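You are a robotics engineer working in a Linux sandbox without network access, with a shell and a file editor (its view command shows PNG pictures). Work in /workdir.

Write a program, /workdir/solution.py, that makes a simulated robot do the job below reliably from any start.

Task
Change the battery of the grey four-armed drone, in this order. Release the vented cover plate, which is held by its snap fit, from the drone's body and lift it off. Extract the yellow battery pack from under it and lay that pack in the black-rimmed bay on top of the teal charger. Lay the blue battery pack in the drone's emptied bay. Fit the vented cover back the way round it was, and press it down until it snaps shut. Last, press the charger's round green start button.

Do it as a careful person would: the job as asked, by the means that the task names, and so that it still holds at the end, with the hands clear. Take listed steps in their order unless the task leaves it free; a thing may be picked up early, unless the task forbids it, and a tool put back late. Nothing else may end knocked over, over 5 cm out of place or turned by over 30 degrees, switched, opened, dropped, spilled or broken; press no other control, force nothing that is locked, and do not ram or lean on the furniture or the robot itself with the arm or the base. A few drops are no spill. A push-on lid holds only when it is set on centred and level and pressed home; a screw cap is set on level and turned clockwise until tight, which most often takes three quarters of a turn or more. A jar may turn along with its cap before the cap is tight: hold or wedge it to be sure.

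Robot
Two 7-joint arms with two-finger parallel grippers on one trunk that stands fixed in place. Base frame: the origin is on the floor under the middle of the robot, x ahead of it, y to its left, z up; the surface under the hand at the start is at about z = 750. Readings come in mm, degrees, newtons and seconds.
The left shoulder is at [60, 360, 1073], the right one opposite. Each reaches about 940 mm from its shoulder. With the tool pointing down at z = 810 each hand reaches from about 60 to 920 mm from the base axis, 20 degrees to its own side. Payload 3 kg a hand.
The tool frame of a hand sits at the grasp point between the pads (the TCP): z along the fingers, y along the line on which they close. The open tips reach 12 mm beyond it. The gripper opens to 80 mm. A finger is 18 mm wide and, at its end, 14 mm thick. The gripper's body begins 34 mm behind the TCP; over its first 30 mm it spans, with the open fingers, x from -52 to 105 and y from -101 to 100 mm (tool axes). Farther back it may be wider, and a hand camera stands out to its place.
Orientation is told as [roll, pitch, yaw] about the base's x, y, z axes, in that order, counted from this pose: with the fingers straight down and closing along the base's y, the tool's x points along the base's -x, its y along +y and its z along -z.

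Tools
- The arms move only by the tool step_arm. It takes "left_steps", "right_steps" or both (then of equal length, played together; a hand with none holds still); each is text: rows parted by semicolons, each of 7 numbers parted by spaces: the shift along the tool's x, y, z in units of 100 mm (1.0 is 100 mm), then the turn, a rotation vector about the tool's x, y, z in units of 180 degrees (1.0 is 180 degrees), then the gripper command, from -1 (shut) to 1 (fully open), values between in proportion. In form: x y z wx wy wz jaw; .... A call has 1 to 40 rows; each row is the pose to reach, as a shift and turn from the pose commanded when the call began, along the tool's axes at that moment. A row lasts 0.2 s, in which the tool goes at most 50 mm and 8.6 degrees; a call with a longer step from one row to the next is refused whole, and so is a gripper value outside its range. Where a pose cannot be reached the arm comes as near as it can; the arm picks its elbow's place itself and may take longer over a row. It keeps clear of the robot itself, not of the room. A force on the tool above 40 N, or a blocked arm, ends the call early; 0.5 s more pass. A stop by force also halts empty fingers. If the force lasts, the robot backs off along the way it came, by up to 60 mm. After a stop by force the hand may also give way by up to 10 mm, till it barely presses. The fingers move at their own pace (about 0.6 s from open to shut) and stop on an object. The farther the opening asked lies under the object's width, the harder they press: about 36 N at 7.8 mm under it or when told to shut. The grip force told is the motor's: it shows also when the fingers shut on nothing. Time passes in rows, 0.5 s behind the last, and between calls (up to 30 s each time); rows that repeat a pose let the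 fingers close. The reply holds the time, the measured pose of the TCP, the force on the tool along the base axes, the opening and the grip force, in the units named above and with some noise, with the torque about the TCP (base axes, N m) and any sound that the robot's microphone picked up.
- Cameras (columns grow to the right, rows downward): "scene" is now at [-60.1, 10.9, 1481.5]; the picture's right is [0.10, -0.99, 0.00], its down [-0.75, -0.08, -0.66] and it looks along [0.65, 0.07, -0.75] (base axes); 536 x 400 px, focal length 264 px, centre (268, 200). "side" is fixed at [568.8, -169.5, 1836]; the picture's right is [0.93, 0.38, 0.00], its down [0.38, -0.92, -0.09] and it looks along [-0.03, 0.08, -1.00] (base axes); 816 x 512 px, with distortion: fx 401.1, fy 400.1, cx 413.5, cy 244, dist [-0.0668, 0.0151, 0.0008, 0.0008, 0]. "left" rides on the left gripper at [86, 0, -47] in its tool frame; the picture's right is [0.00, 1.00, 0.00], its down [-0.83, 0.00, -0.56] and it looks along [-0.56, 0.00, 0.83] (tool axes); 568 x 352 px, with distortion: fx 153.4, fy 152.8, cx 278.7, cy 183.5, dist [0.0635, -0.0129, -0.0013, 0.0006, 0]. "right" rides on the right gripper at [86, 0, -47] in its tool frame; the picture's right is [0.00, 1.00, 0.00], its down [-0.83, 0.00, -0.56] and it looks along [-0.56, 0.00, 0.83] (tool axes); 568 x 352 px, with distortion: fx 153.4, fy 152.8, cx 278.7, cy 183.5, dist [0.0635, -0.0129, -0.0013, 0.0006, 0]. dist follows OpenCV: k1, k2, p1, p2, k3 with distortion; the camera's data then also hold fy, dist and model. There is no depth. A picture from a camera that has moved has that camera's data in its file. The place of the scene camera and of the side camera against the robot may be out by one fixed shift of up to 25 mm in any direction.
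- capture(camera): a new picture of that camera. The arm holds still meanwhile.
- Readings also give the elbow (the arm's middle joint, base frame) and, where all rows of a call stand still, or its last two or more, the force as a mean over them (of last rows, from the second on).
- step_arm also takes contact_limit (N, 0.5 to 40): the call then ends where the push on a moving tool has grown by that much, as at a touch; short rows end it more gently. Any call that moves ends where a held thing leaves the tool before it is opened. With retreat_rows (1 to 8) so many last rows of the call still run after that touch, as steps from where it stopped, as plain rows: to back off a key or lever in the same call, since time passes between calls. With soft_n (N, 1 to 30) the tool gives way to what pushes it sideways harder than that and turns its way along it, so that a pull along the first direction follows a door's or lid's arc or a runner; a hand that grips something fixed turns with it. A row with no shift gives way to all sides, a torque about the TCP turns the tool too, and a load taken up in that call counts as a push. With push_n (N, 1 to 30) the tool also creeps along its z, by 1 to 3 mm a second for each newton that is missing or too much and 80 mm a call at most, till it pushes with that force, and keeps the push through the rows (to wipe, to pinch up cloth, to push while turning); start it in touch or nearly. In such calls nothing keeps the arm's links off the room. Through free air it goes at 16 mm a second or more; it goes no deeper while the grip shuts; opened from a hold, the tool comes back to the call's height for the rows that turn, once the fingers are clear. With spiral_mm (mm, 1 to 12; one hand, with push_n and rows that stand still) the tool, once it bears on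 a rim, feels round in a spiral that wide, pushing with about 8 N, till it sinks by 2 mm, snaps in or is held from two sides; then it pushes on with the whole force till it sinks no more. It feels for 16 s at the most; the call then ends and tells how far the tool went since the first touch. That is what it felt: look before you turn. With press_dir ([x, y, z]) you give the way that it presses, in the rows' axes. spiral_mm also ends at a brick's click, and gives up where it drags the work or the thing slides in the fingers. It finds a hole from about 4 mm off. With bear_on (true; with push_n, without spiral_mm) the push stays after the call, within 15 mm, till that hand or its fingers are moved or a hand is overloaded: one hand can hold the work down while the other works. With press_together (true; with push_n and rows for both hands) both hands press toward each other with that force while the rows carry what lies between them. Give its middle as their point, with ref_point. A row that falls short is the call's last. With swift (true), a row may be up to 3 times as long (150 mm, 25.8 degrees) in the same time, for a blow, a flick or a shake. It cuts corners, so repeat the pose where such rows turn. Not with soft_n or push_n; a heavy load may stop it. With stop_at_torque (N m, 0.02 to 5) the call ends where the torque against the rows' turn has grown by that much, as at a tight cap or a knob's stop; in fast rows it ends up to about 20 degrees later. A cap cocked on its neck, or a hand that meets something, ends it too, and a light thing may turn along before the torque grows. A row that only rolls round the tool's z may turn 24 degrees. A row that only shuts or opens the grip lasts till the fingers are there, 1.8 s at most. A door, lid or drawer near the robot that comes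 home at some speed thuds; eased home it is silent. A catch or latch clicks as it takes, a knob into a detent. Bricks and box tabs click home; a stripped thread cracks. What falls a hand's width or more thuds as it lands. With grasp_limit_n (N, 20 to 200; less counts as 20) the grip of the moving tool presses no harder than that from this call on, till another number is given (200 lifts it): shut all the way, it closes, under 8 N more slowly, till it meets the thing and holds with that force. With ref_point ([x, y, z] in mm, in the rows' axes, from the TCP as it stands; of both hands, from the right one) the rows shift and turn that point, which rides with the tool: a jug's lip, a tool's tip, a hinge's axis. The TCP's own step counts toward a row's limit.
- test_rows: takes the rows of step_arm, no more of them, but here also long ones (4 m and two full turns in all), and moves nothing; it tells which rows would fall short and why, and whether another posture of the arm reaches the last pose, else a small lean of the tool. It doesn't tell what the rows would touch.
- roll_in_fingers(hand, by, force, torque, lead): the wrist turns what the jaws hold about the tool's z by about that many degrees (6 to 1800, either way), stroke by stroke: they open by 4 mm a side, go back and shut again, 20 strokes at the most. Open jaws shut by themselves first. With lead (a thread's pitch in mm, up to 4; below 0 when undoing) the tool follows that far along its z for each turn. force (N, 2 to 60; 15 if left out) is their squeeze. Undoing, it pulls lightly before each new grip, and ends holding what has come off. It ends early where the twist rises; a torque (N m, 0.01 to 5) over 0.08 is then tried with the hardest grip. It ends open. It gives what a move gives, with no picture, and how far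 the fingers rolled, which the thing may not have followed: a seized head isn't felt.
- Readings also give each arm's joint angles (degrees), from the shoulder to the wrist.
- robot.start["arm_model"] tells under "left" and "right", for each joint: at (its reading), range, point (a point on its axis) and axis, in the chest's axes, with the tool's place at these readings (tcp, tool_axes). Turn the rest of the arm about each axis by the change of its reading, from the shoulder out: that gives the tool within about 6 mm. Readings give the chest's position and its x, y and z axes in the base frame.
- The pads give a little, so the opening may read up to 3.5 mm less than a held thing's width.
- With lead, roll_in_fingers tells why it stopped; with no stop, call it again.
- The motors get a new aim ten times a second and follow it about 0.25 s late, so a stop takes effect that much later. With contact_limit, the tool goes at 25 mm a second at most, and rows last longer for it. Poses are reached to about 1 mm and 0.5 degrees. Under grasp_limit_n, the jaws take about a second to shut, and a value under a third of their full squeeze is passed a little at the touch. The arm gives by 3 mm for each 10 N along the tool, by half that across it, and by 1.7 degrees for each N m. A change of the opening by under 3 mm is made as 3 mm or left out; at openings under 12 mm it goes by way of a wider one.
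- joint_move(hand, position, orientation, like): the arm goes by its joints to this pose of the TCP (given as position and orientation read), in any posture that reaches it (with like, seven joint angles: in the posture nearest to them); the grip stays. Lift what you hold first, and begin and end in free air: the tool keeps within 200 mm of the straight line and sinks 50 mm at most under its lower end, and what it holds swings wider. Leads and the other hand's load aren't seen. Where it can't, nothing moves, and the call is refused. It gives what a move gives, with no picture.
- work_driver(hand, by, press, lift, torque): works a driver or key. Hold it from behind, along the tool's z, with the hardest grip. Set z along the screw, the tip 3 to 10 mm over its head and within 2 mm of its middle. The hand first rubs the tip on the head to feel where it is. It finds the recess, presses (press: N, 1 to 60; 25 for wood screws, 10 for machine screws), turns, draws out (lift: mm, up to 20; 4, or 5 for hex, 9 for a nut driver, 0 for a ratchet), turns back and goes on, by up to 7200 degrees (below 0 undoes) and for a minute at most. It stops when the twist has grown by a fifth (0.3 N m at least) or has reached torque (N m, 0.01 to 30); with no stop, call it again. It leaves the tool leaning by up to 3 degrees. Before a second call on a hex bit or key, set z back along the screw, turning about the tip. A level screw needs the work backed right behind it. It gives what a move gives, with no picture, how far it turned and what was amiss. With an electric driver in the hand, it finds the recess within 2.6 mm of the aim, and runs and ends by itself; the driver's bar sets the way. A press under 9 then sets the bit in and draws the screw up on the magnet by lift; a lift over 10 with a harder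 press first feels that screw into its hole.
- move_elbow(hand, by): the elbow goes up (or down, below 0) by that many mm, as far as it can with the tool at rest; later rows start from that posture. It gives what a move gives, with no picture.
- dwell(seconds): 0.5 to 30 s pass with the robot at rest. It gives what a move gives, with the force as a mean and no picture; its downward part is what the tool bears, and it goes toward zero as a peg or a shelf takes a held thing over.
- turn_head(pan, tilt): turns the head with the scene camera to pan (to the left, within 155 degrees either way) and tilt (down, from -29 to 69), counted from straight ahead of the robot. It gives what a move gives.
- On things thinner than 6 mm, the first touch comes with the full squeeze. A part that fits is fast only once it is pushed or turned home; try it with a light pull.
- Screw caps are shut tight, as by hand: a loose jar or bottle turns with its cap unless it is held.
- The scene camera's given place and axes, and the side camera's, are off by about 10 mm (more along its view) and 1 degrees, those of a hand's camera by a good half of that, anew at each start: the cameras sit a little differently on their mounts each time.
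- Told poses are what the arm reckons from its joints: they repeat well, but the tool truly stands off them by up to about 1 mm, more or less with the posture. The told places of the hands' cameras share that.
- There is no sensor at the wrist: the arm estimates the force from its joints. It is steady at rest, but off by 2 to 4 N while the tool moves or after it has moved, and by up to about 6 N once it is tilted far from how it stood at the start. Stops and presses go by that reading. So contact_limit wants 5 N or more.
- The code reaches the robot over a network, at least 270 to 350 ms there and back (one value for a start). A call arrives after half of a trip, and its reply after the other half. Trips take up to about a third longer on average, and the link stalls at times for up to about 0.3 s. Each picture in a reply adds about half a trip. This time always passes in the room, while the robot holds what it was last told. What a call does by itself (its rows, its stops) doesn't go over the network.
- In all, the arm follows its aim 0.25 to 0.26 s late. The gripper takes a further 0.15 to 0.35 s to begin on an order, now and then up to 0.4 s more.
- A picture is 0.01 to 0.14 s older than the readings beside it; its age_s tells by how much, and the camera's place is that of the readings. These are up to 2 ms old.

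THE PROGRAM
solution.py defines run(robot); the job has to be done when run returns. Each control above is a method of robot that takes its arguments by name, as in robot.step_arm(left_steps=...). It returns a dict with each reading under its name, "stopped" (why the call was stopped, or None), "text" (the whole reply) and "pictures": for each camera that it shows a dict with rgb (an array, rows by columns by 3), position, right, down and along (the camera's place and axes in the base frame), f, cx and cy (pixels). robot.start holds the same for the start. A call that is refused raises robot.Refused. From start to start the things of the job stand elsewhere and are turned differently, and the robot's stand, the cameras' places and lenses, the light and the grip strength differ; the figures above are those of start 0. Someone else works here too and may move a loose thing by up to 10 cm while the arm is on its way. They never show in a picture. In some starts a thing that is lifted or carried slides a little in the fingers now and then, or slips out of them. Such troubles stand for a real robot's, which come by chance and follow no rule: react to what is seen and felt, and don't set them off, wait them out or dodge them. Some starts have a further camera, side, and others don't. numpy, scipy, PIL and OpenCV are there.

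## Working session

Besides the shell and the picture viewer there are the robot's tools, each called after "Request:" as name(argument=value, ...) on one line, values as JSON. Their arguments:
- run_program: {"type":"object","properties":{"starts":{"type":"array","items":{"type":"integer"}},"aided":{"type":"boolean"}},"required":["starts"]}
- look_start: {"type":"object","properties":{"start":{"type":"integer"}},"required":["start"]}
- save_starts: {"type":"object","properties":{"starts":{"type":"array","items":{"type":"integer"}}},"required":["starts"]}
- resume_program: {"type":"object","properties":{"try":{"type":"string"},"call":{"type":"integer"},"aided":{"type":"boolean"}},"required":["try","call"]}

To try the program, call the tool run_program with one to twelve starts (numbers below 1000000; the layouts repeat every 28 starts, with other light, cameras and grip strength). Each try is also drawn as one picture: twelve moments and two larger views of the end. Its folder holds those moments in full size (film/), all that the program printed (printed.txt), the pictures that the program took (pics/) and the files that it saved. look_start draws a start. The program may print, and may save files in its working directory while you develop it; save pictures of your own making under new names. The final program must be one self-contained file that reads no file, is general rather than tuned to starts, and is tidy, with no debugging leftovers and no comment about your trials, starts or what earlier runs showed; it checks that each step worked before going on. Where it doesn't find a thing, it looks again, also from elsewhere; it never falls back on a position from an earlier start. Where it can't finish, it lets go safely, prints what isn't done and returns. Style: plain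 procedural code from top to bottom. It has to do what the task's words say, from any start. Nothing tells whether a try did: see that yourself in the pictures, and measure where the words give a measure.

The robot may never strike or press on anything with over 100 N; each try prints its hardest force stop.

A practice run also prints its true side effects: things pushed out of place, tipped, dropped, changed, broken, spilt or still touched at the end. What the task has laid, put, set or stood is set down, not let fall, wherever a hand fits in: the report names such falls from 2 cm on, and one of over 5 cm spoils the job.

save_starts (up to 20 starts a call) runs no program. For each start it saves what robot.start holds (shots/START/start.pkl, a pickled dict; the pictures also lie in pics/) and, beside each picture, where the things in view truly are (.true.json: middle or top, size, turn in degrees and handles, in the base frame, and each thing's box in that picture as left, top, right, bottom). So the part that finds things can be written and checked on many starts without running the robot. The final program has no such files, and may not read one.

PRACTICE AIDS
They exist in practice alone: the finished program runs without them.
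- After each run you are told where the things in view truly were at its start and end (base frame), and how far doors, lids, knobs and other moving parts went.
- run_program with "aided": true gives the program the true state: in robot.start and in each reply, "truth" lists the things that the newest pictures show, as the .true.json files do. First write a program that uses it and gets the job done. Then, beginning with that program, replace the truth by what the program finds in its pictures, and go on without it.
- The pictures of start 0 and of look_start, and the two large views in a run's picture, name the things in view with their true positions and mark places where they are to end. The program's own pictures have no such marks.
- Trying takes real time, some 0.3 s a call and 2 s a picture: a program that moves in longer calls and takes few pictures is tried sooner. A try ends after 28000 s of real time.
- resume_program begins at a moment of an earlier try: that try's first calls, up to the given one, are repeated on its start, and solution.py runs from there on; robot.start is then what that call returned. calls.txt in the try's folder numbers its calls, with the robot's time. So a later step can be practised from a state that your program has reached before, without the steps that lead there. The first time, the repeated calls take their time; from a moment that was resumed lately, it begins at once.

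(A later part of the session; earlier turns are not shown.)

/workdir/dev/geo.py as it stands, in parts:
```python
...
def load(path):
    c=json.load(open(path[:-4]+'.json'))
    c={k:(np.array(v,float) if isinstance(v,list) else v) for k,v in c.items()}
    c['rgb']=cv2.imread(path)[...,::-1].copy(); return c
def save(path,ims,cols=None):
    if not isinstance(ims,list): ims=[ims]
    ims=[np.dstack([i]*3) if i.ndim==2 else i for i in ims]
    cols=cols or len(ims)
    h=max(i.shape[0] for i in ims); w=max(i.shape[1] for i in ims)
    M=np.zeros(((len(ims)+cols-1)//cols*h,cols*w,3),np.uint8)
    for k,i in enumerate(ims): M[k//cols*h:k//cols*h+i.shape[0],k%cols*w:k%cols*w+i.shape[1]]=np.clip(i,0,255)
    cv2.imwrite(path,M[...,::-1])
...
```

View /workdir/v/a.png

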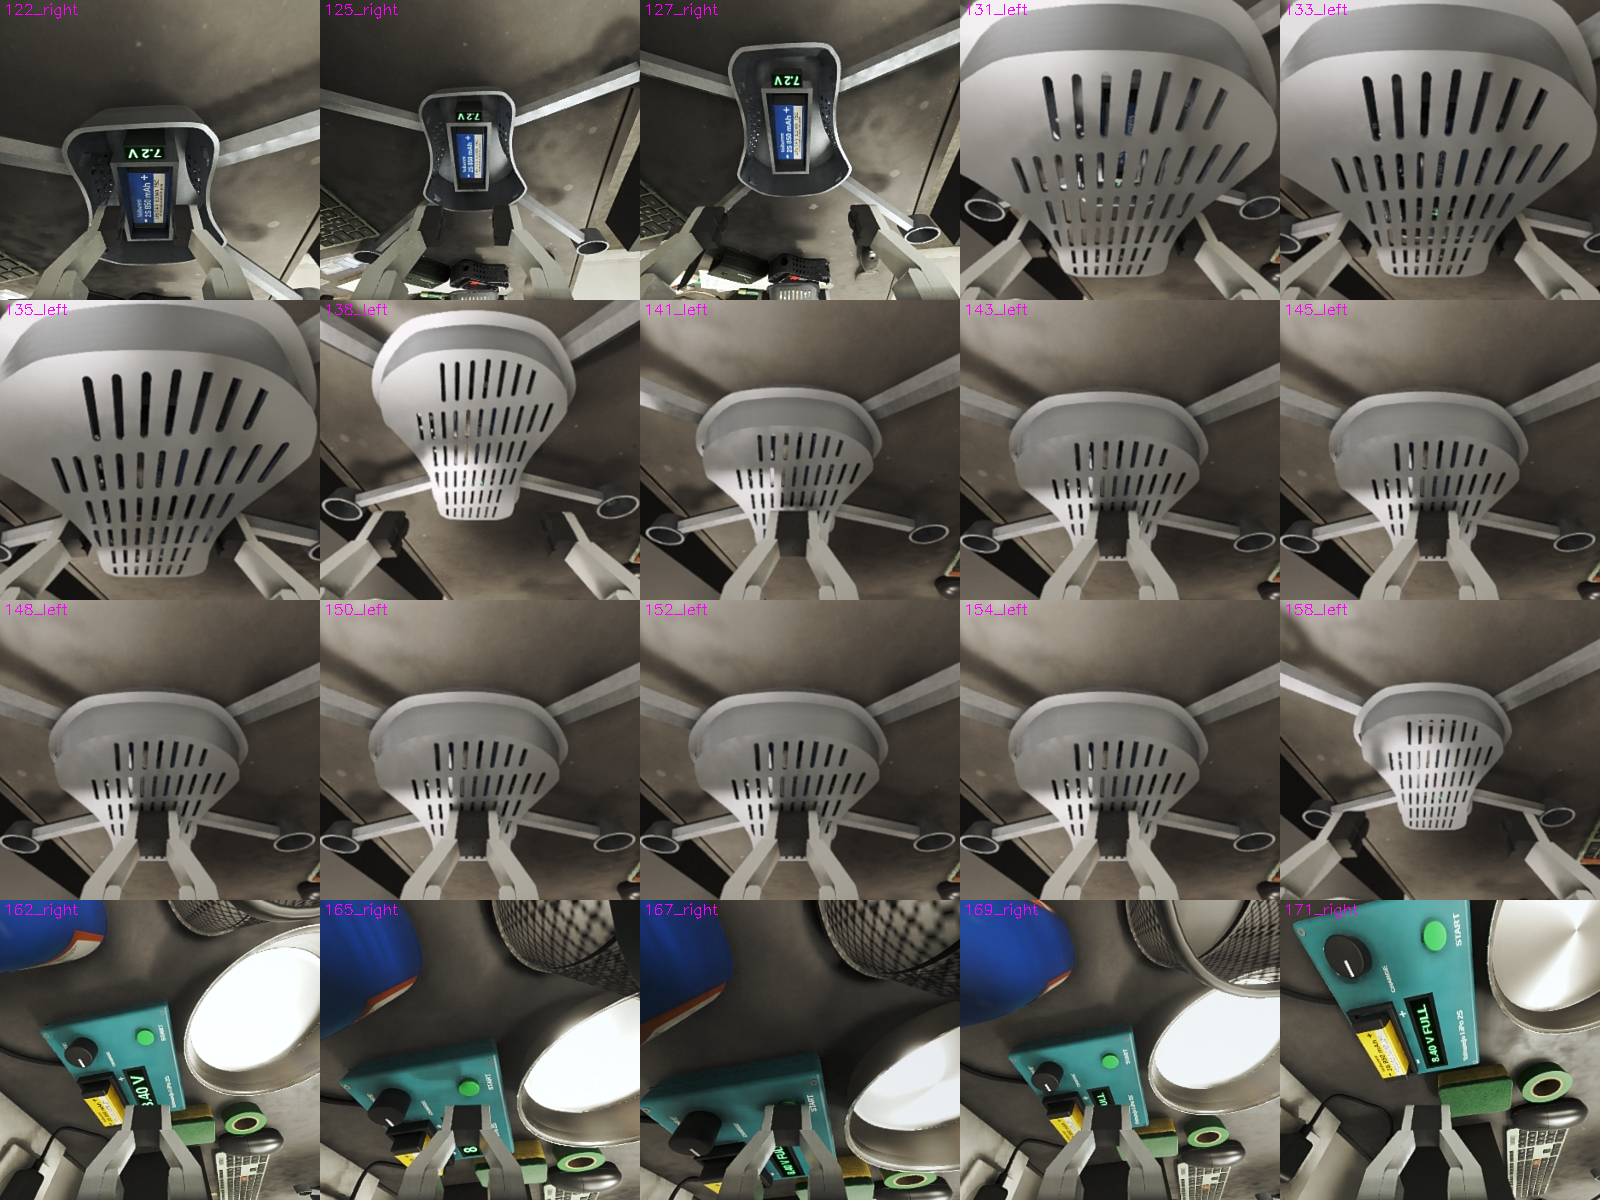

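```bash
cd /workdir; python3 - <<'E'
import json,glob,pickle
t={}
for f in glob.glob('shots/*/pics/*.true.json'):
    for x in json.load(open(f))['things']: t.setdefault(x['name'],x)
print(len(t),list(t)[:60])
for l in pickle.load(open('runs/012_start1/log.pkl','rb'))[-5:]:
    for x in l[2]['truth']:
        if any(k in x['name'] for k in ('bottle','pot','dish','charger','plug','spong','tape')) and x['name'] not in t: t[x['name']]=x; print(x)
r=pickle.load(open('runs/012_start1/log.pkl','rb'))[-1][3]; print(r['text'])
E
cat > dev/mot.py <<'E'
import numpy as np, pickle
from scipy.spatial.transform import Rotation
np.set_printoptions(precision=1,suppress=True,linewidth=200)
DOWN = np.diag([-1.0, 1.0, -1.0])
UP = np.array([0.0, 0.0, 1.0])
SHOULDER = {"left": np.array([60.0, 360.0]), "right": np.array([60.0, -360.0])}
state = {}

def turn(degrees):
    return Rotation.from_rotvec(np.radians(degrees)).as_matrix()

def pose(position, yaw=0.0, pitch=0.0):
    T = np.eye(4)
    T[:3, :3] = turn([0, 0, yaw]) @ turn([0, pitch, 0])
    T[:3, 3] = position
    return T

def hand_pose(hand):
    r = state["reading"]
    T = pose(r[hand + "_position"])
    T[:3, :3] = Rotation.from_euler("xyz", r[hand + "_orientation"], degrees=True).as_matrix()
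    return T

def yaw_of(T):
    return np.degrees(np.arctan2(T[1, 0] - T[0, 1], T[0, 0] + T[1, 1]))

def wrist_yaw(hand, T):
    dx, dy = T[:2, 3] - SHOULDER[hand]
    middle = np.degrees(np.arctan2(dy, dx)) + (55 if hand == "right" else -55)
    return middle + (yaw_of(T) - middle + 180) % 360 - 180

def rows_through(hand, goals, step):
    here = last = hand_pose(hand)
    rows = []
    for goal in goals:
        ends = []
        for T in (last, goal):
            yaw = wrist_yaw(hand, T)
            lean = Rotation.from_matrix(turn([0, 0, -yaw]) @ T[:3, :3]).as_rotvec(degrees=True)
            ends.append(np.r_[T[:3, 3], yaw, lean])
        change = ends[1] - ends[0]
        count = int(max(np.linalg.norm(change[:3]) / step, np.linalg.norm(change[3:]) / 7.5)) + 1
        for k in range(1, count + 1):
            x = ends[0] + change * k / count
            R = DOWN @ here[:3, :3].T
            spin = Rotation.from_matrix(R @ turn([0, 0, x[3]]) @ turn(x[4:]) @ DOWN).as_rotvec()
            rows.append([*R @ (x[:3] - here[:3, 3]) / 100, *spin / np.pi])
        last = goal
    return rows

def text_of(hand, rows):
    jaw = state["jaw"][hand] / 40 - 1
    return {hand + "_steps": "; ".join(" ".join("%.5f" % v for v in [*row, jaw]) for row in rows)}

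def play(hand, rows, **options):
    r=state["reading"] = state["robot"].step_arm(**text_of(hand, rows), **options)
    state['notes'].append('%.1f %s %s %s F%s open %.1f %.0f j%s %s'%(r['t'],hand,r[hand+'_position'],r[hand+'_orientation'],r[hand+'_force'],r[hand+'_opening'],r[hand+'_gripper_force'],r[hand+'_joint angles'],
       [l for l in r['text'].split('\n') if not l.startswith(('left_','right_','t:','chest','head','left joints','right joints'))]))
    return r

def gap(A, B):
    return np.linalg.norm(A[:3, 3] - B[:3, 3]), np.degrees(Rotation.from_matrix(A[:3, :3].T @ B[:3, :3]).magnitude())

def move(hand, *goals, step=40, exact=False, **options):
    reply = play(hand, rows_through(hand, goals, step), **options)
    for _ in range(2 if exact else 0):
        mm, degrees = gap(hand_pose(hand), goals[-1])
        if reply["stopped"] or (mm < 0.4 and degrees < 0.3) or mm>6:
            break
        reply = play(hand, rows_through(hand, goals[-1:], step), **options)
    mm, degrees = gap(hand_pose(hand), goals[-1])
    if not reply['stopped'] and (mm>8 or degrees>4): state['notes'].append('SHORT %.1f %.1f'%(mm,degrees))
    return reply

def jaws(hand, opening):
    state["jaw"][hand] = opening
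    return play(hand, [[0] * 6] * 4)[hand + "_opening"]

def reachable(hand, *goals):
    reply = state["robot"].test_rows(**text_of(hand, rows_through(hand, goals, 40)[:40]))
    return "every row is in reach" in reply["text"]

def raised(T, mm):
    return pose(UP * mm) @ T

def look(camera,tag):
    r=state['robot'].capture(camera=camera)
    state['log'].append(dict(tag=tag,name=camera,cam=r['pictures'][camera],truth={x['name']:x for x in r.get('truth',[])},reading={k:v for k,v in state['reading'].items() if k not in('pictures','truth')}))
    state['truth'].update(state['log'][-1]['truth'])
    return r['pictures'][camera]
E
cat > dev/a1.py <<'E'
class Slip(Exception): pass
def T_of(name,key='centre'):
    x=state['truth'][name]; return pose(x[key],x['yaw'])
def held(hand,w,tag):
    r=state['reading']
    if abs(r[hand+'_opening']-w)>3 or r[hand+'_gripper_force']<5 or 'left the tool' in r['text']:
        state['robot'].dwell(seconds=1.5); look(hand,'slip'); look('scene','slip')
        raise Slip(tag+' '+str({k:(v.get('centre'),v.get('yaw'),v.get('tilt')) for k,v in state['truth'].items() if 'pack' in k or 'cover' in k}))
def calm(hand,w,tag,*g,**k):
    move(hand,*g,**k); held(hand,w,tag)
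def job(robot):
    bay=lambda: T_of('drone battery bay','top')
    def D(u,v,z,yaw=0,pitch=0):
        B=bay(); B[2,3]=0
        return B@pose([u,v,z],yaw,pitch)
    def view(c,h,yaw,pitch):
        T=pose([0,0,0],yaw,pitch); cam=T[:3,:3]@[-86,0,47]; d=T[:3,:3]@[np.sin(np.radians(22)),0,-np.cos(np.radians(22))]
        T[:3,3]=np.array(c)-d*h-cam; return T
    top=lambda: D(0,0,804)[:3,3]
    move('left',pose([420,430,1000])); 
    move('right',pose([330,-200,980])); look('right','survey'); look('scene','survey')
    for yaw,pitch,h in ((0,0,160),(0,30,130),(85,0,95),(170,0,95)):
        move('right',view(top(),h,yaw,pitch)); look('right','cal')
    move('right',pose(top()+[100,-330,110],120))
    for yaw,pitch,h in ((0,0,160),(0,30,130),(-175,0,95)):
        move('left',view(top(),h,yaw,pitch)); look('left','cal')
    move('left',D(28,-2,835,1.5)); look('left','cal')
    move('right',D(63,128,776,245,-14)@pose([0,0,60])); jaws('right',56); look('right','cup')
    move('left',D(28,-2,815,1.5),exact=True); look('left','pre')
    move('left',D(28,-2,797.5,1.5),step=5,contact_limit=7)
    wc=jaws('left',0); look('left','gripped')
    move('right',D(63,128,776,245,-14),step=10,contact_limit=7); jaws('right',0)
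    G=hand_pose('left'); B0=bay()
    r=move('left',raised(G,14),step=1.5); print('pop',r.get('heard'),wc,end=' '); held('left',wc,'pull')
    jaws('right',56); move('right',hand_pose('right')@pose([0,0,70]),pose(top()+[100,-300,80],100))
    calm('left',wc,'lift',raised(G,32),step=10)
    P=pose([45,240,32])@G
    calm('left',wc,'aside',P,step=25); look('left','parked')
    jaws('right',80)
    move('right',D(-25,0,850,180)); look('right','tub')
    Y=T_of('yellow battery pack')@pose([0,0,11],180)
    jaws('right',50); move('right',raised(Y,30),exact=True); look('right','yellow')
    move('right',Y,step=8,contact_limit=7); w=jaws('right',0); look('right','yellow held')
    calm('right',w,'ylift',raised(Y,45),step=15)
    calm('right',w,'ytub',D(-25,0,850,180),step=25); look('right','tub empty')
    look('scene','mid')
    K=T_of('charger bay','top')@pose([0,0,21],180)
    calm('right',w,'ycarry',pose([450,K[1,3]+40,845],90),raised(pose([-40,40,0])@K,60),step=30); look('right','charger')
    calm('right',w,'ycarry2',raised(pose([0,35,0])@K,40),step=30); look('right','charger')
    calm('right',w,'ycarry3',raised(K,18),step=30,exact=True); look('right','charger near')
    move('right',raised(K,-4),step=4,contact_limit=6); jaws('right',45)
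    move('right',raised(pose([0,10,0])@K,50),step=20); look('right','charger full')
    move('right',pose([500,K[1,3]+40,900],90),pose([330,-200,950],0)); look('right','survey2')
    B=T_of('blue battery pack')@pose([0,0,15.5],180)
    flip=False
    if abs(wrist_yaw('right',B)-np.degrees(np.arctan2(B[1,3]+360,B[0,3]-60))-55)>135 or not reachable('right',raised(B,60),B): flip=True; B=B@pose([0,0,0],180)
    print('flip',flip,end=' ')
    jaws('right',55); move('right',raised(B,70)); look('right','blue')
    B=T_of('blue battery pack')@pose([0,0,15.5],0 if flip else 180)
    move('right',raised(B,30),exact=True); look('right','blue')
    move('right',B,step=8,contact_limit=7); w=jaws('right',0); look('right','blue held')
    calm('right',w,'blift',raised(B,65),step=15)
    y=0 if flip else 180
    calm('right',w,'bcarry',pose(top()+[0,-150,40],90),step=30)
    calm('right',w,'bcarry2',D(25 if flip else -25,0,845,y),step=30); look('right','tub blue')
    calm('right',w,'bcarry3',D(0,0,815,y),exact=True); look('right','tub near')
    move('right',D(0,0,790,y),step=4,contact_limit=6); jaws('right',33)
    move('right',D(0,0,845,y),D(-25,0,845,y),step=20); look('right','tub full')
    move('right',pose(top()+[60,-330,90],90))
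    held('left',wc,'wait')
    G=bay()@np.linalg.inv(B0)@G
    calm('left',wc,'back',raised(G,32),step=25); calm('left',wc,'back2',raised(G,10),step=10,exact=True); look('left','over')
    r=move('left',raised(G,-3),step=2,contact_limit=6); print('set',r.get('heard'),end=' '); jaws('left',80)
    move('left',raised(G,38),step=15); look('left','set')
    jaws('left',0); move('left',D(0,0,824),exact=True); r=move('left',D(0,0,810),step=2,contact_limit=12); print('press',r.get('heard'),end=' ')
    move('left',D(0,0,850),pose([420,430,1000],-60))
    b=np.array(state['truth']['charger start button']['handles'][0])
    jaws('right',0)
    move('right',pose([520,b[1]+100,900],-88)); move('right',pose(b+[0,60,75],-88)); look('right','button')
    move('right',pose(b+[0,0,30],-88),exact=True); look('right','button')
    r=move('right',pose(b+[0,0,6],-88),step=2,contact_limit=7); print('button',r.get('heard'))
    move('right',pose(b+[0,0,40],-88),pose(b+[0,60,75],-88)); look('right','done')
    move('right',pose([520,b[1]+100,950],-40))
def run(robot):
    state.update(robot=robot,reading=robot.start,jaw={'left':80,'right':80},log=[],notes=[],truth={x['name']:x for x in robot.start['truth']})
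    try: job(robot)
    except Slip as e: print('SLIP',e)
    finally:
        pickle.dump(state['log'],open('log.pkl','wb')); open('notes.txt','w').write('\n'.join(state['notes']))
        print([n for n in state['notes'] if n.startswith('SHORT')])
E
cat dev/mot.py dev/a1.py > solution.py
```

```text
73 ['drone frame', 'yellow battery pack', 'charger bay', 'blue battery pack', 'drone battery bay', 'charger start button', 'right alt key', 'comma key', 'dot key', 'letter m key', 'menu key', 'space key', 'slash key', 'letter n key', 'letter l key', 'letter k key', 'vented cover', 'right control key', 'right shift key', 'left arrow key', 'brushless motor', 'left alt key', 'letter v key', 'letter b key', 'letter c key', 'letter x key', 'function key', 'down arrow key', 'semicolon key', 'quote key', 'lid', 'desktop computer', 'letter f key', 'letter d key', 'letter g key', 'letter r key', 'letter s key', 'computer power button', 'letter u key', 'letter j key', 'letter h key', 'letter y key', 'letter i key', 'seven key', 'eight key', 'alcohol spray trigger', 'steel parts dish', 'orange propeller', 'pen pot', 'usb stick', 'earbud case lid', 'f six key', 'f seven key', 'six key', 'nine key', 'earbud case', 'zero key', 'letter o key', 'f eight key', 'letter t key']
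{'name': 'charger mode dial', 'centre': [856.0, -420.0, 789.0], 'handles': [[856.0, -420.0, 791.0]], 'moves': 'turns', 'axis': [0.0, 0.0, -1.0], 'pivot': [856.0, -420.0, 780.0], 'now': 0.0, 'shut_open': [0.0, 90.0]}
{'name': 'battery charger', 'centre': [830.0, -370.0, 769.0], 'size': [150.0, 120.0, 38.0], 'yaw': -90.0, 'tilt': 0, 'foot_top_z': [750.0, 788.0]}
{'name': 'sponge', 'centre': [780.0, -235.0, 766.0], 'corners': [[825.0, -265.0, 779.0], [825.0, -205.0, 753.0], [735.0, -205.0, 753.0], [735.0, -265.0, 753.0]], 'top_z': 782.0}
{'name': 'battery charger cord', 'centre': [960.0, -424.0, 764.0], 'corners': [[999.0, -448.0, 791.0], [894.0, -390.0, 764.0], [894.0, -390.0, 764.0], [993.0, -453.0, 764.0]], 'top_z': 805.0}
{'name': 'desktop computer plug', 'centre': [1009.0, -260.0, 835.0], 'size': [36.0, 40.0, 43.0], 'yaw': -90.0, 'tilt': 90, 'foot_top_z': [815.0, 855.0]}
t: 190.9
left_position: [412.3, 270.1, 942.9]
left_orientation: [-0.1, 0.0, -100.4]
left_force: [0.1, -0.4, -2.2]
left_wrist_torque: [0.1, 0.11, 0.1]
left_opening: 79.7
left_gripper_force: 0.1
left_joint angles: [-11.7, -21.9, 28.5, 160.6, 16.0, 40.0, -97.7]
left_elbow: [19.0, 311.0, 1393.1]
right_position: [820.5, -330.3, 869.6]
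right_orientation: [0.0, 0.0, 78.0]
right_force: [-0.6, 0.2, 0.0]
right_wrist_torque: [0.01, -0.04, -0.14]
right_opening: 0.0
right_gripper_force: 15.6
right_joint angles: [-19.5, 58.3, 34.8, 66.8, -32.7, 64.2, -61.8]
right_elbow: [363.1, -417.0, 1181.1]
right joints allow a turn about the tool's z of: [200.0, -150.0]
chest position: [0.2, -0.3, 1072.9]
chest axes: [[1.0, 0.0, 0.0], [0.0, 1.0, 0.0003], [0.0, -0.0003, 1.0]]
head pan, tilt: [-2.4, 59.5]
```

Request:
run_program(starts=[2,3], aided=true)

```text
start 2: the program ran to its end; ended at 199 s after 119 calls; force stops 0; side effects: none; picture: runs/013_start2/film.png
truly, at the start (base frame, mm): drone frame middle [365.0, 137.0, 780.0], turned -90.0 degrees; yellow battery pack middle [365.0, 119.0, 790.0], turned -90.0 degrees; charger bay top [812.0, -394.0, 780.0], turned -90.0 degrees; blue battery pack middle [435.0, -47.0, 760.0], turned -41.0 degrees; drone battery bay top [365.0, 119.0, 753.0], turned -102.0 degrees; charger start button middle [746.0, -470.0, 782.0], slid to -0.0 (shut 0.0, open 2.0); vented cover middle [369.0, 121.0, 796.0], turned -90.0 degrees; right alt key middle [567.0, 48.0, 755.0], slid to -0.0 (shut 0.0, open 1.0); space key middle [565.0, 117.0, 755.0], slid to -0.0 (shut 0.0, open 1.0); comma key middle [584.0, 72.0, 756.0], slid to -0.0 (shut 0.0, open 1.0); letter m key middle [584.0, 91.0, 756.0], slid to -0.0 (shut 0.0, open 1.0); dot key middle [585.0, 54.0, 756.0], slid to -0.0 (shut 0.0, open 1.0); letter n key middle [583.0, 109.0, 756.0], slid to -0.0 (shut 0.0, open 1.0); menu key middle [568.0, 23.0, 755.0], slid to -0.0 (shut 0.0, open 1.0); slash key middle [586.0, 35.0, 756.0], slid to -0.0 (shut 0.0, open 1.0); letter b key middle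 [582.0, 127.0, 756.0], slid to -0.0 (shut 0.0, open 1.0)
truly, at the end (base frame, mm): drone frame middle [363.0, 137.0, 780.0], turned -90.0 degrees; yellow battery pack middle [813.0, -394.0, 790.0], turned -90.0 degrees; charger bay top [812.0, -394.0, 780.0], turned -90.0 degrees; blue battery pack middle [362.0, 119.0, 763.0], turned -102.0 degrees; charger start button middle [746.0, -470.0, 782.0], slid to -0.0 (shut 0.0, open 2.0); brushless motor middle [498.0, -382.0, 762.0], turned -70.0 degrees; brushless motor middle [549.0, -384.0, 762.0], turned 60.0 degrees; brushless motor middle [512.0, -431.0, 762.0], turned -25.0 degrees; brushless motor middle [531.0, -476.0, 762.0], turned -170.0 degrees; steel parts dish middle [638.0, -450.0, 771.0], turned -90.0 degrees; printed socket block middle [398.0, 465.0, 767.0], turned -90.0 degrees; red printed clip middle [430.0, 435.0, 763.0], turned -90.0 degrees; spare drone shell middle [421.0, 440.0, 765.0], turned -90.0 degrees; insulating tape middle [632.0, -275.0, 759.0], turned -90.0 degrees; orange propeller middle [505.0, -525.0, 753.0], turned -62.0 degrees; small screwdriver middle [365.0, 476.0, 754.0], turned -103.0 degrees
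truly, parts that move: charger start button slides from 0 (shut) to 2 (open) mm: -0 at the start, -0 to 1.4 on the way, -0 at the end; right alt key slides from 0 (shut) to 1 (open) mm: -0 at the start, -0 to -0 on the way, -0 at the end; space key slides from 0 (shut) to 1 (open) mm: -0 at the start, -0 to -0 on the way, -0 at the end; comma key slides from 0 (shut) to 1 (open) mm: -0 at the start, -0 to -0 on the way, -0 at the end; letter m key slides from 0 (shut) to 1 (open) mm: -0 at the start, -0 to -0 on the way, -0 at the end; dot key slides from 0 (shut) to 1 (open) mm: -0 at the start, -0 to -0 on the way, -0 at the end; letter n key slides from 0 (shut) to 1 (open) mm: -0 at the start, -0 to -0 on the way, -0 at the end; menu key slides from 0 (shut) to 1 (open) mm: -0 at the start, -0 to -0 on the way, -0 at the end
pop pop 69.5 flip False set None press snap button click
[]

start 3: the program ran to its end; ended at 151 s after 94 calls; force stops 0; side effects: drone frame/cap is still touched; picture: runs/013_start3/film.png
truly, at the start (base frame, mm): drone frame middle [365.0, 187.0, 780.0], turned -90.0 degrees; yellow battery pack middle [365.0, 169.0, 790.0], turned -90.0 degrees; charger bay top [812.0, -344.0, 780.0], turned -90.0 degrees; blue battery pack middle [232.0, -300.0, 760.0], turned 2.0 degrees; drone battery bay top [365.0, 169.0, 753.0], turned -102.0 degrees; charger start button middle [746.0, -420.0, 782.0], slid to -0.0 (shut 0.0, open 2.0); right alt key middle [567.0, 98.0, 755.0], slid to -0.0 (shut 0.0, open 1.0); comma key middle [584.0, 122.0, 756.0], slid to -0.0 (shut 0.0, open 1.0); dot key middle [585.0, 104.0, 756.0], slid to -0.0 (shut 0.0, open 1.0); letter m key middle [584.0, 140.0, 756.0], slid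 to -0.0 (shut 0.0, open 1.0); menu key middle [568.0, 73.0, 755.0], slid to -0.0 (shut 0.0, open 1.0); space key middle [565.0, 167.0, 755.0], slid to -0.0 (shut 0.0, open 1.0); slash key middle [586.0, 85.0, 756.0], slid to -0.0 (shut 0.0, open 1.0); letter n key middle [583.0, 159.0, 756.0], slid to -0.0 (shut 0.0, open 1.0); letter l key middle [603.0, 113.0, 757.0], slid to -0.0 (shut 0.0, open 1.0); letter k key middle [602.0, 132.0, 757.0], slid to -0.0 (shut 0.0, open 1.0)
truly, at the end (base frame, mm): drone frame middle [360.0, 185.0, 780.0], turned -90.0 degrees; yellow battery pack middle [812.0, -344.0, 790.0], turned -90.0 degrees; charger bay top [812.0, -344.0, 780.0], turned -90.0 degrees; blue battery pack middle [232.0, -300.0, 760.0], turned 2.0 degrees; charger start button middle [746.0, -420.0, 782.0], slid to -0.0 (shut 0.0, open 2.0); vented cover middle [367.0, 168.0, 818.0], turned -90.0 degrees; keypad point key middle [574.0, -81.0, 755.0], slid to -0.0 (shut 0.0, open 1.0); keypad enter key middle [584.0, -99.0, 756.0], slid to -0.0 (shut 0.0, open 1.0); brushless motor middle [498.0, -332.0, 762.0], turned -70.0 degrees; space key middle [565.0, 167.0, 755.0], slid to -0.0 (shut 0.0, open 1.0); wireless mouse middle [614.0, -143.0, 765.0], turned -87.0 degrees; right alt key middle [567.0, 98.0, 755.0], slid to -0.0 (shut 0.0, open 1.0); keypad zero key middle [573.0, -53.0, 755.0], slid to -0.0 (shut 0.0, open 1.0); keypad three key middle [592.0, -80.0, 756.0], slid to -0.0 (shut 0.0, open 1.0); menu key middle [568.0, 73.0, 755.0], slid to -0.0 (shut 0.0, open 1.0); keypad two key middle [591.0, -61.0, 756.0], slid to -0.0 (shut 0.0, open 1.0)
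truly, parts that move: charger start button slides from 0 (shut) to 2 (open) mm: -0 at the start, -0 to -0 on the way, -0 at the end; right alt key slides from 0 (shut) to 1 (open) mm: -0 at the start, -0 to -0 on the way, -0 at the end; comma key slides from 0 (shut) to 1 (open) mm: -0 at the start, -0 to -0 on the way, -0 at the end; dot key slides from 0 (shut) to 1 (open) mm: -0 at the start, -0 to -0 on the way, -0 at the end; letter m key slides from 0 (shut) to 1 (open) mm: -0 at the start, -0 to -0 on the way, -0 at the end; menu key slides from 0 (shut) to 1 (open) mm: -0 at the start, -0 to -0 on the way, -0 at the end; space key slides from 0 (shut) to 1 (open) mm: -0 at the start, -0 to -0 on the way, -0 at the end; slash key slides from 0 (shut) to 1 (open) mm: -0 at the start, -0 to -0 on the way, -0 at the end
pop pop 69.4 flip True SLIP back {'yellow battery pack': ([812.0, -344.0, 790.0], -90.0, 0), 'blue battery pack': ([232.0, -300.0, 760.0], 2.0, 0), 'vented cover': ([367.0, 168.0, 818.0], -90.0, 14)}
['SHORT 99.0 1.2', 'SHORT 124.2 1.2', 'SHORT 148.0 1.2', 'SHORT 98.3 1.1']
```

```bash
cd /workdir; sed -n '52,$p' runs/013_start3/notes.txt | cut -c1-420
```

```text
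118.0 right [287.0, -245.3, 901.5] [-0.1, 0.3, 0.9] F[0.1, -1.2, 0.9] open 0.0 31 j[-30.1, -98.5, 82.3, 173.7, 83.0, 99.5, -24.7] []
119.5 right [287.0, -245.3, 900.9] [-0.1, 0.3, 0.9] F[0.0, -1.3, 1.2] open 0.0 31 j[-30.1, -98.4, 82.4, 173.7, 83.1, 99.4, -24.7] ['right hand out of reach, approached as far as the arm can: row 1 (row 1: joint 2, 4 at its end (1 is at the shoulder); short by 14.0 mm and 0.0 degrees)']
SHORT 98.3 1.1
122.7 right [361.6, 18.0, 843.2] [-0.2, 0.2, 90.2] F[-1.3, -2.2, 1.5] open 0.0 32 j[-45.5, -78.5, 96.4, 133.6, 85.7, 77.3, -88.1] []
128.3 right [357.1, 144.6, 845.9] [0.2, 0.0, -101.9] F[0.1, -0.4, -1.1] open 0.0 31 j[-101.1, -27.2, 160.8, 119.4, 14.7, 35.6, -208.4] []
129.8 right [361.1, 166.7, 814.7] [-0.1, -0.2, -102.1] F[-0.1, -0.1, 0.5] open 0.0 31 j[-102.1, -33.9, 162.3, 113.6, 17.2, 35.2, -209.1] []
130.8 right [362.3, 168.5, 814.1] [-0.3, 0.3, -102.1] F[-0.4, -0.6, 0.0] open 0.0 31 j[-102.4, -34.0, 162.6, 113.5, 17.7, 34.7, -209.6] []
131.8 right [362.7, 167.6, 815.2] [-0.1, -0.1, -102.1] F[0.6, 0.0, -0.2] open 0.0 31 j[-102.1, -33.9, 162.2, 113.4, 17.3, 35.3, -209.1] []
134.4 right [361.3, 168.7, 790.8] [0.4, 0.1, -102.1] F[0.3, -0.2, 0.9] open 0.0 31 j[-102.3, -37.0, 163.0, 112.9, 18.4, 32.5, -209.6] []
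136.6 right [360.9, 169.0, 792.6] [0.4, -0.2, -102.0] F[-1.2, -0.4, 4.6] open 33.2 0 j[-102.1, -36.9, 162.8, 112.7, 18.2, 33.0, -209.4] []
138.4 right [368.4, 191.6, 842.8] [-0.3, 0.0, -102.1] F[2.3, -1.4, 0.4] open 33.0 0 j[-102.4, -33.8, 162.3, 108.3, 15.6, 40.3, -207.2] []
144.4 right [420.7, -163.0, 893.4] [0.0, -0.1, 90.1] F[-1.0, 1.8, -0.3] open 33.0 0 j[-46.0, -14.8, 78.9, 153.0, 27.7, 33.0, -81.3] []
147.4 left [353.6, 139.5, 830.2] [-0.1, 0.1, -99.5] F[-0.3, 1.4, -0.2] open 64.8 38 j[28.8, 2.6, 7.8, 161.8, -1.6, 15.8, -61.4] []
```

View /workdir/runs/013_start3/film.png

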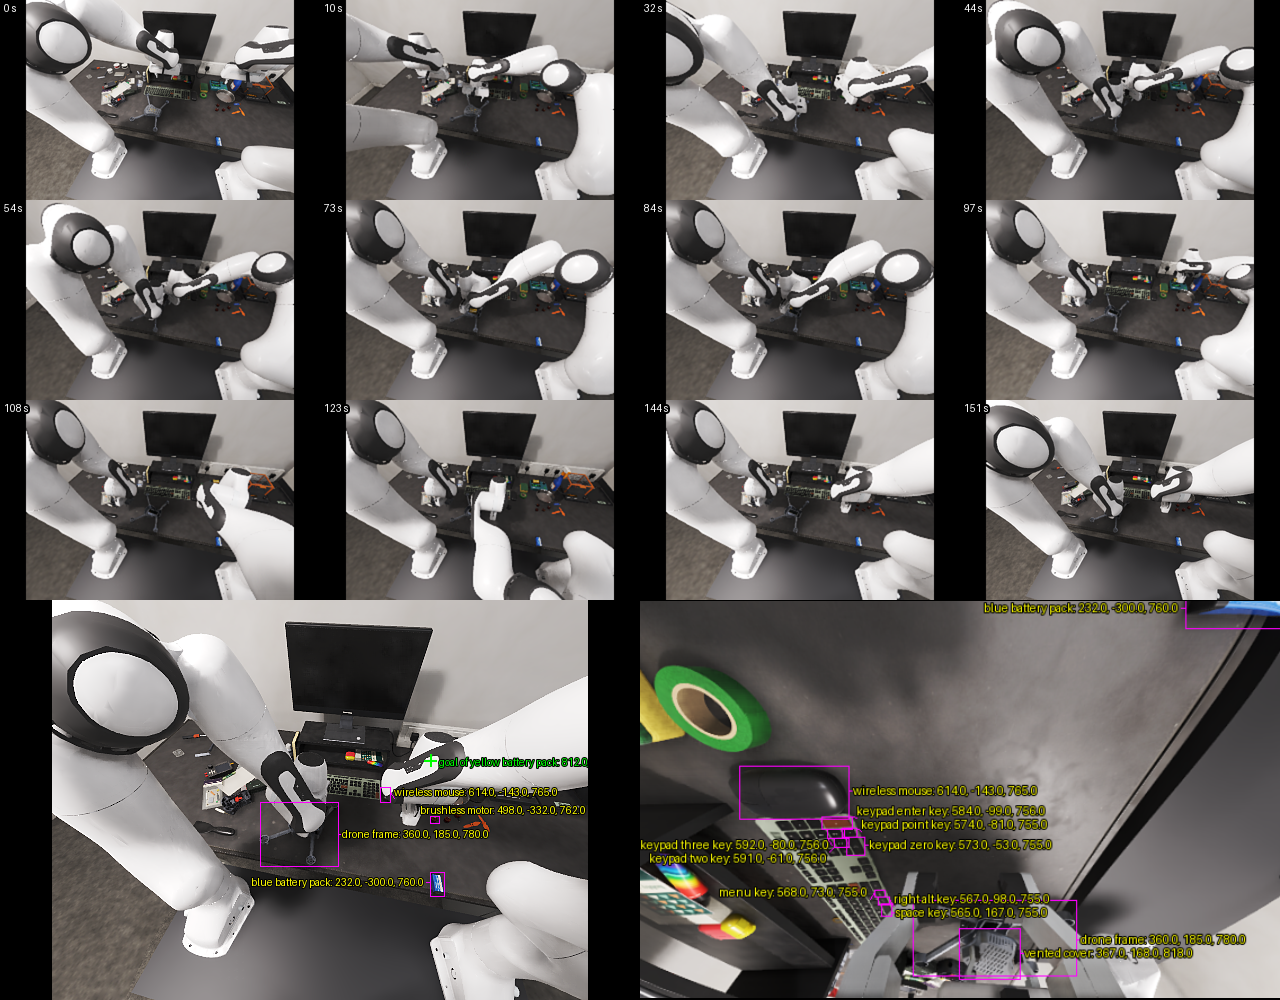

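```bash
cd /workdir; sed -n '44,51p' runs/013_start3/notes.txt | cut -c1-420; python3 - <<'E'
import pickle,json,glob
s=pickle.load(open('shots/0/start.pkl','rb'))
print(s['arm_model']['right'])
out=[]
for k in range(28):
    t={}
    for f in glob.glob(f'shots/{k}/pics/*.true.json'):
        for x in json.load(open(f))['things']: t[x['name']]=x
    b=t['blue battery pack']; import math
    out.append((round(math.hypot(b['centre'][0]-60,b['centre'][1]+360)),k,b['centre'][:2],b['yaw']))
print(sorted(out))
E
```

```text
108.2 right [329.1, -202.3, 948.2] [0.2, -0.5, 0.0] F[2.0, -1.2, 0.0] open 45.2 0 j[-23.6, -56.0, 62.0, 165.3, 55.0, 63.3, -9.3] []
110.7 right [329.3, -202.4, 948.2] [0.2, -0.4, 0.3] F[2.1, -1.3, 0.2] open 55.2 0 j[-23.7, -55.8, 62.0, 165.2, 54.9, 63.3, -9.6] []
112.7 right [287.9, -243.8, 904.8] [0.0, 0.0, 0.8] F[1.3, -1.4, 1.9] open 55.2 0 j[-28.8, -91.2, 79.5, 173.8, 79.7, 92.3, -23.5] ['right hand out of reach, approached as far as the arm can: row 3 (row 3: joint 4 at its end (1 is at the shoulder); short by 30.0 mm and 0.0 degrees)']
SHORT 99.0 1.2
114.2 right [287.2, -244.7, 902.0] [0.0, 0.0, 0.8] F[0.1, -1.5, 1.0] open 55.2 0 j[-29.8, -98.8, 82.3, 173.9, 83.2, 99.6, -24.5] ['right hand out of reach, approached as far as the arm can: row 1 (row 1: joint 2, 4 at its end (1 is at the shoulder); short by 29.0 mm and 0.0 degrees)']
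SHORT 124.2 1.2
115.6 right [287.3, -245.3, 901.4] [0.0, 0.0, 0.8] F[-0.1, -1.4, 1.0] open 55.2 0 j[-29.9, -98.7, 82.4, 173.9, 83.4, 99.4, -24.6] ['right hand out of reach, approached as far as the arm can: row 1 (row 1: joint 2, 4 at its end (1 is at the shoulder); short by 7.0 mm and 0.0 degrees)']
SHORT 148.0 1.2
{'at': [5.64, -14.77, 7.83, 137.47, 2.38, 57.1, 11.9], 'range': [[-164.0, 164.0], [-99.0, 99.0], [-164.0, 164.0], [6.0, 174.0], [-164.0, 164.0], [-33.0, 179.0], [-209.0, 119.0]], 'point': [[60.0, -360.0, 0.0], [60.0, -360.0, 0.0], [-20.2, -367.9, 305.6], [57.4, -349.0, 326.4], [416.2, -269.7, 187.6], [416.2, -269.7, 187.6], [502.4, -251.5, 80.7]], 'axis': [[0.0, 0.0, 1.0], [-0.0983, 0.9952, 0.0], [-0.2536, -0.0251, 0.967], [-0.2284, 0.973, -0.0347], [0.8223, 0.1737, -0.5419], [-0.2065, 0.9784, 0.0002], [0.0014, 0.0005, -1.0]], 'slides': [False, False, False, False, False, False, False], 'tcp': [502.5, -251.4, -19.3], 'tool_axes': [[-1.0, -0.0002, -0.0014], [-0.0003, 1.0, 0.0005], [0.0014, 0.0005, -1.0]]}
[(182, 3, [232.0, -300.0], 2.0), (285, 6, [235.0, -135.0], -147.0), (286, 17, [293.0, -195.0], -27.0), (288, 18, [300.0, -201.0], -48.0), (294, 23, [354.0, -370.0], 125.0), (299, 21, [342.0, -260.0], -178.0), (306, 4, [286.0, -154.0], 27.0), (307, 15, [353.0, -269.0], 89.0), (308, 11, [344.0, -240.0], -40.0), (335, 13, [368.0, -227.0], 112.0), (339, 22, [394.0, -300.0], -46.0), (346, 7, [251.0, -72.0], 21.0), (349, 14, [408.0, -334.0], -150.0), (354, 26, [381.0, -210.0], 68.0), (359, 19, [419.0, -343.0], -172.0), (375, 0, [359.0, -134.0], 113.0), (375, 1, [413.0, -232.0], -125.0), (406, 20, [367.0, -95.0], 122.0), (407, 5, [437.0, -207.0], 23.0), (415, 25, [446.0, -208.0], -126.0), (419, 24, [408.0, -126.0], -99.0), (424, 10, [473.0, -262.0], 144.0), (429, 27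, [450.0, -182.0], 70.0), (488, 2, [435.0, -47.0], -41.0), (493, 9, [466.0, -80.0], 8.0), (498, 16, [386.0, 17.0], -43.0), (509, 12, [522.0, -146.0], -108.0), (515, 8, [465.0, -42.0], -176.0)]
```

```bash
cd /workdir/dev; cat > kin.py <<'E'
import numpy as np,pickle
from scipy.spatial.transform import Rotation as Rot
from scipy.optimize import least_squares
np.set_printoptions(precision=0,suppress=True,linewidth=200)
M=pickle.load(open('../shots/0/start.pkl','rb'))['arm_model']['right']
at=np.array(M['at']); P=np.array(M['point']); A=np.array(M['axis']); A/=np.linalg.norm(A,axis=1)[:,None]; rg=np.array(M['range'])
def fk(q):
    R=np.eye(3); t=np.zeros(3); pts=[]
    Rs=Rot.from_rotvec(A*np.radians(q-at)[:,None]).as_matrix()
    for i in range(7):
        pts.append(R@P[i]+t+[0,0,1073]); t=t+R@(P[i]-Rs[i]@P[i]); R=R@Rs[i]
    return R@M['tcp']+t+[0,0,1073],R@np.array(M['tool_axes']).T,np.array(pts)
if __name__=='__main__':
  rng=np.random.default_rng(0)
  for r in (120,180,230,285,340):
    for z in (775,830,900):
        tgt=np.array([60+r*np.cos(.3),-360+r*np.sin(.3),z]); sols=[]
        def f(x):
            q=np.r_[x,0]; p,R,_=fk(q); m=np.minimum(x-rg[:6,0],rg[:6,1]-x)
            return np.r_[p-tgt,(R[:,2]-[0,0,-1])*300,np.maximum(25-m,0)*.02,x[[1,2]]*.001]
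        for k in range(8):
            s=least_squares(f,np.r_[rng.uniform(-60,60),rng.uniform(-40,40),rng.uniform(-60,60),160,rng.uniform(-150,150),rng.uniform(-20,60)],bounds=(rg[:6,0],rg[:6,1]),max_nfev=80)
            if np.abs(s.fun[:6]).max()<1: sols.append((s.cost,s.x))
        sols.sort(key=lambda s:s[0]); print(r,z,*[s[1] for s in sols[:3]])
E
python3 kin.py
```

```text
120 775 [ -13.   10.   10.  174. -154.    4.] [ -13.   10.   10.  174. -154.    4.] [ -13.   10.   10.  174. -154.    4.]
120 830
120 900
180 775 [   6.   13.   -6.  166. -143.   -2.] [   6.   13.   -6.  166. -143.   -2.] [   6.   13.   -6.  166. -143.   -2.]
180 830 [ -80.  -10.   83.  168. -144.  -17.] [ 100.   10.  -96.  168. -144.  -17.] [-65.  10.  97. 168. 144. -17.]
180 900 [ 72. -21. -43. 166. 153. -33.] [ 72. -21. -43. 166. 153. -33.] [ 72. -21. -43. 166. 153. -33.]
230 775 [  23.   17.  -19.  157. -141.   -9.] [  23.   17.  -19.  157. -141.   -9.] [ 10.  17.  21. 158. 135.  -8.]
230 830 [-40.  13.  68. 159. 143. -20.] [-45.  16.  76. 160. 135. -22.]
230 900 [ -54.  -15.   62.  157. -155.  -33.] [ -54.  -15.   62.  157. -155.  -33.] [ -54.  -15.   62.  157. -155.  -33.]
285 775 [  1.  23.  26. 147. 140. -16.] [ 92.  23. -53. 164.  85.  18.] [-54.  21.  50. 164. -84.  16.]
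285 830 [  61.   19.  -54.  148. -143.  -25.] [  61.   19.  -54.  148. -143.  -25.] [-96.  47.  88. 169. -81.  47.]
285 900 [-39. -63.  74. 170.  70.  66.] [ 72. -59. -72. 170. -67.  62.] [ 68. -51. -67. 171. -61.  54.]
340 775 [-53.  28.  52. 157. -76.  22.] [-52.  27.  52. 157. -75.  22.] [-39.  21.  41. 158. -67.  15.]
340 830 [ 18.  -1.  -1. 167.  -0.  14.] [ 18.  -1.  -1. 167.  -0.  14.] [ 18.  -1.  -1. 167.  -0.  14.]
340 900 [ 68. -27. -60. 164. -40.  38.] [ 59. -23. -49. 165. -31.  34.] [-21. -21.  45. 165.  28.  33.]
```

```bash
cd /workdir; grep -n "10[0-9]\.[0-9] s" runs/013_start3/calls.txt | head -5; sed -n '41,43p' runs/013_start3/notes.txt | cut -c1-200
cat > dev/lg.py <<'E'
import pickle,glob,sys
from geo import *
def log(run):
    L=pickle.load(open(glob.glob('/workdir/runs/'+run+'*')[0]+'/log.pkl','rb'))
    for l in L: l['cam']={k:(np.array(v,float) if isinstance(v,(list,tuple)) else v) for k,v in l['cam'].items()}
    return L
if __name__=='__main__':
    L=log(sys.argv[1]); s=float(sys.argv[3]); ims=[]
    for i,l in enumerate(L):
        if len(sys.argv)>4 and l['tag'] not in sys.argv[4:] and str(i) not in sys.argv[4:]: continue
        im=cv2.resize(l['cam']['rgb'],None,fx=s,fy=s,interpolation=cv2.INTER_CUBIC if s>1 else cv2.INTER_AREA)
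        cv2.putText(im,'%d %s %s'%(i,l['name'],l['tag']),(3,14),0,.5,(255,0,255),1); ims.append(im)
    save('/workdir/v/a.png',ims,int(sys.argv[2]))
E
cd dev; python3 lg.py 013_start3 3 0.9 slip parked survey survey2 cup charger 'tub empty'
```

```text
64:64 101.1 s step_arm
65:65 102.5 s step_arm
66:66 102.8 s capture
67:67 108.2 s step_arm
68:68 108.4 s capture
99.1 right [812.2, -343.3, 803.9] [0.1, 0.0, 90.0] F[0.0, -0.5, 0.1] open 25.2 40 j[-23.0, 64.3, 37.8, 68.7, -39.8, 59.7, -71.5] ["stopped in row 6 (right hand): the force on the tool changed by as mu
101.1 right [812.2, -344.2, 804.1] [0.1, 0.0, 90.0] F[0.1, 0.3, -0.2] open 45.2 0 j[-23.1, 64.3, 37.8, 68.7, -39.8, 59.7, -71.6] []
102.5 right [811.5, -333.4, 851.2] [0.1, 0.1, 90.0] F[0.3, 1.2, -0.4] open 45.2 0 j[-23.3, 59.8, 39.2, 70.2, -37.9, 62.8, -71.2] []
```

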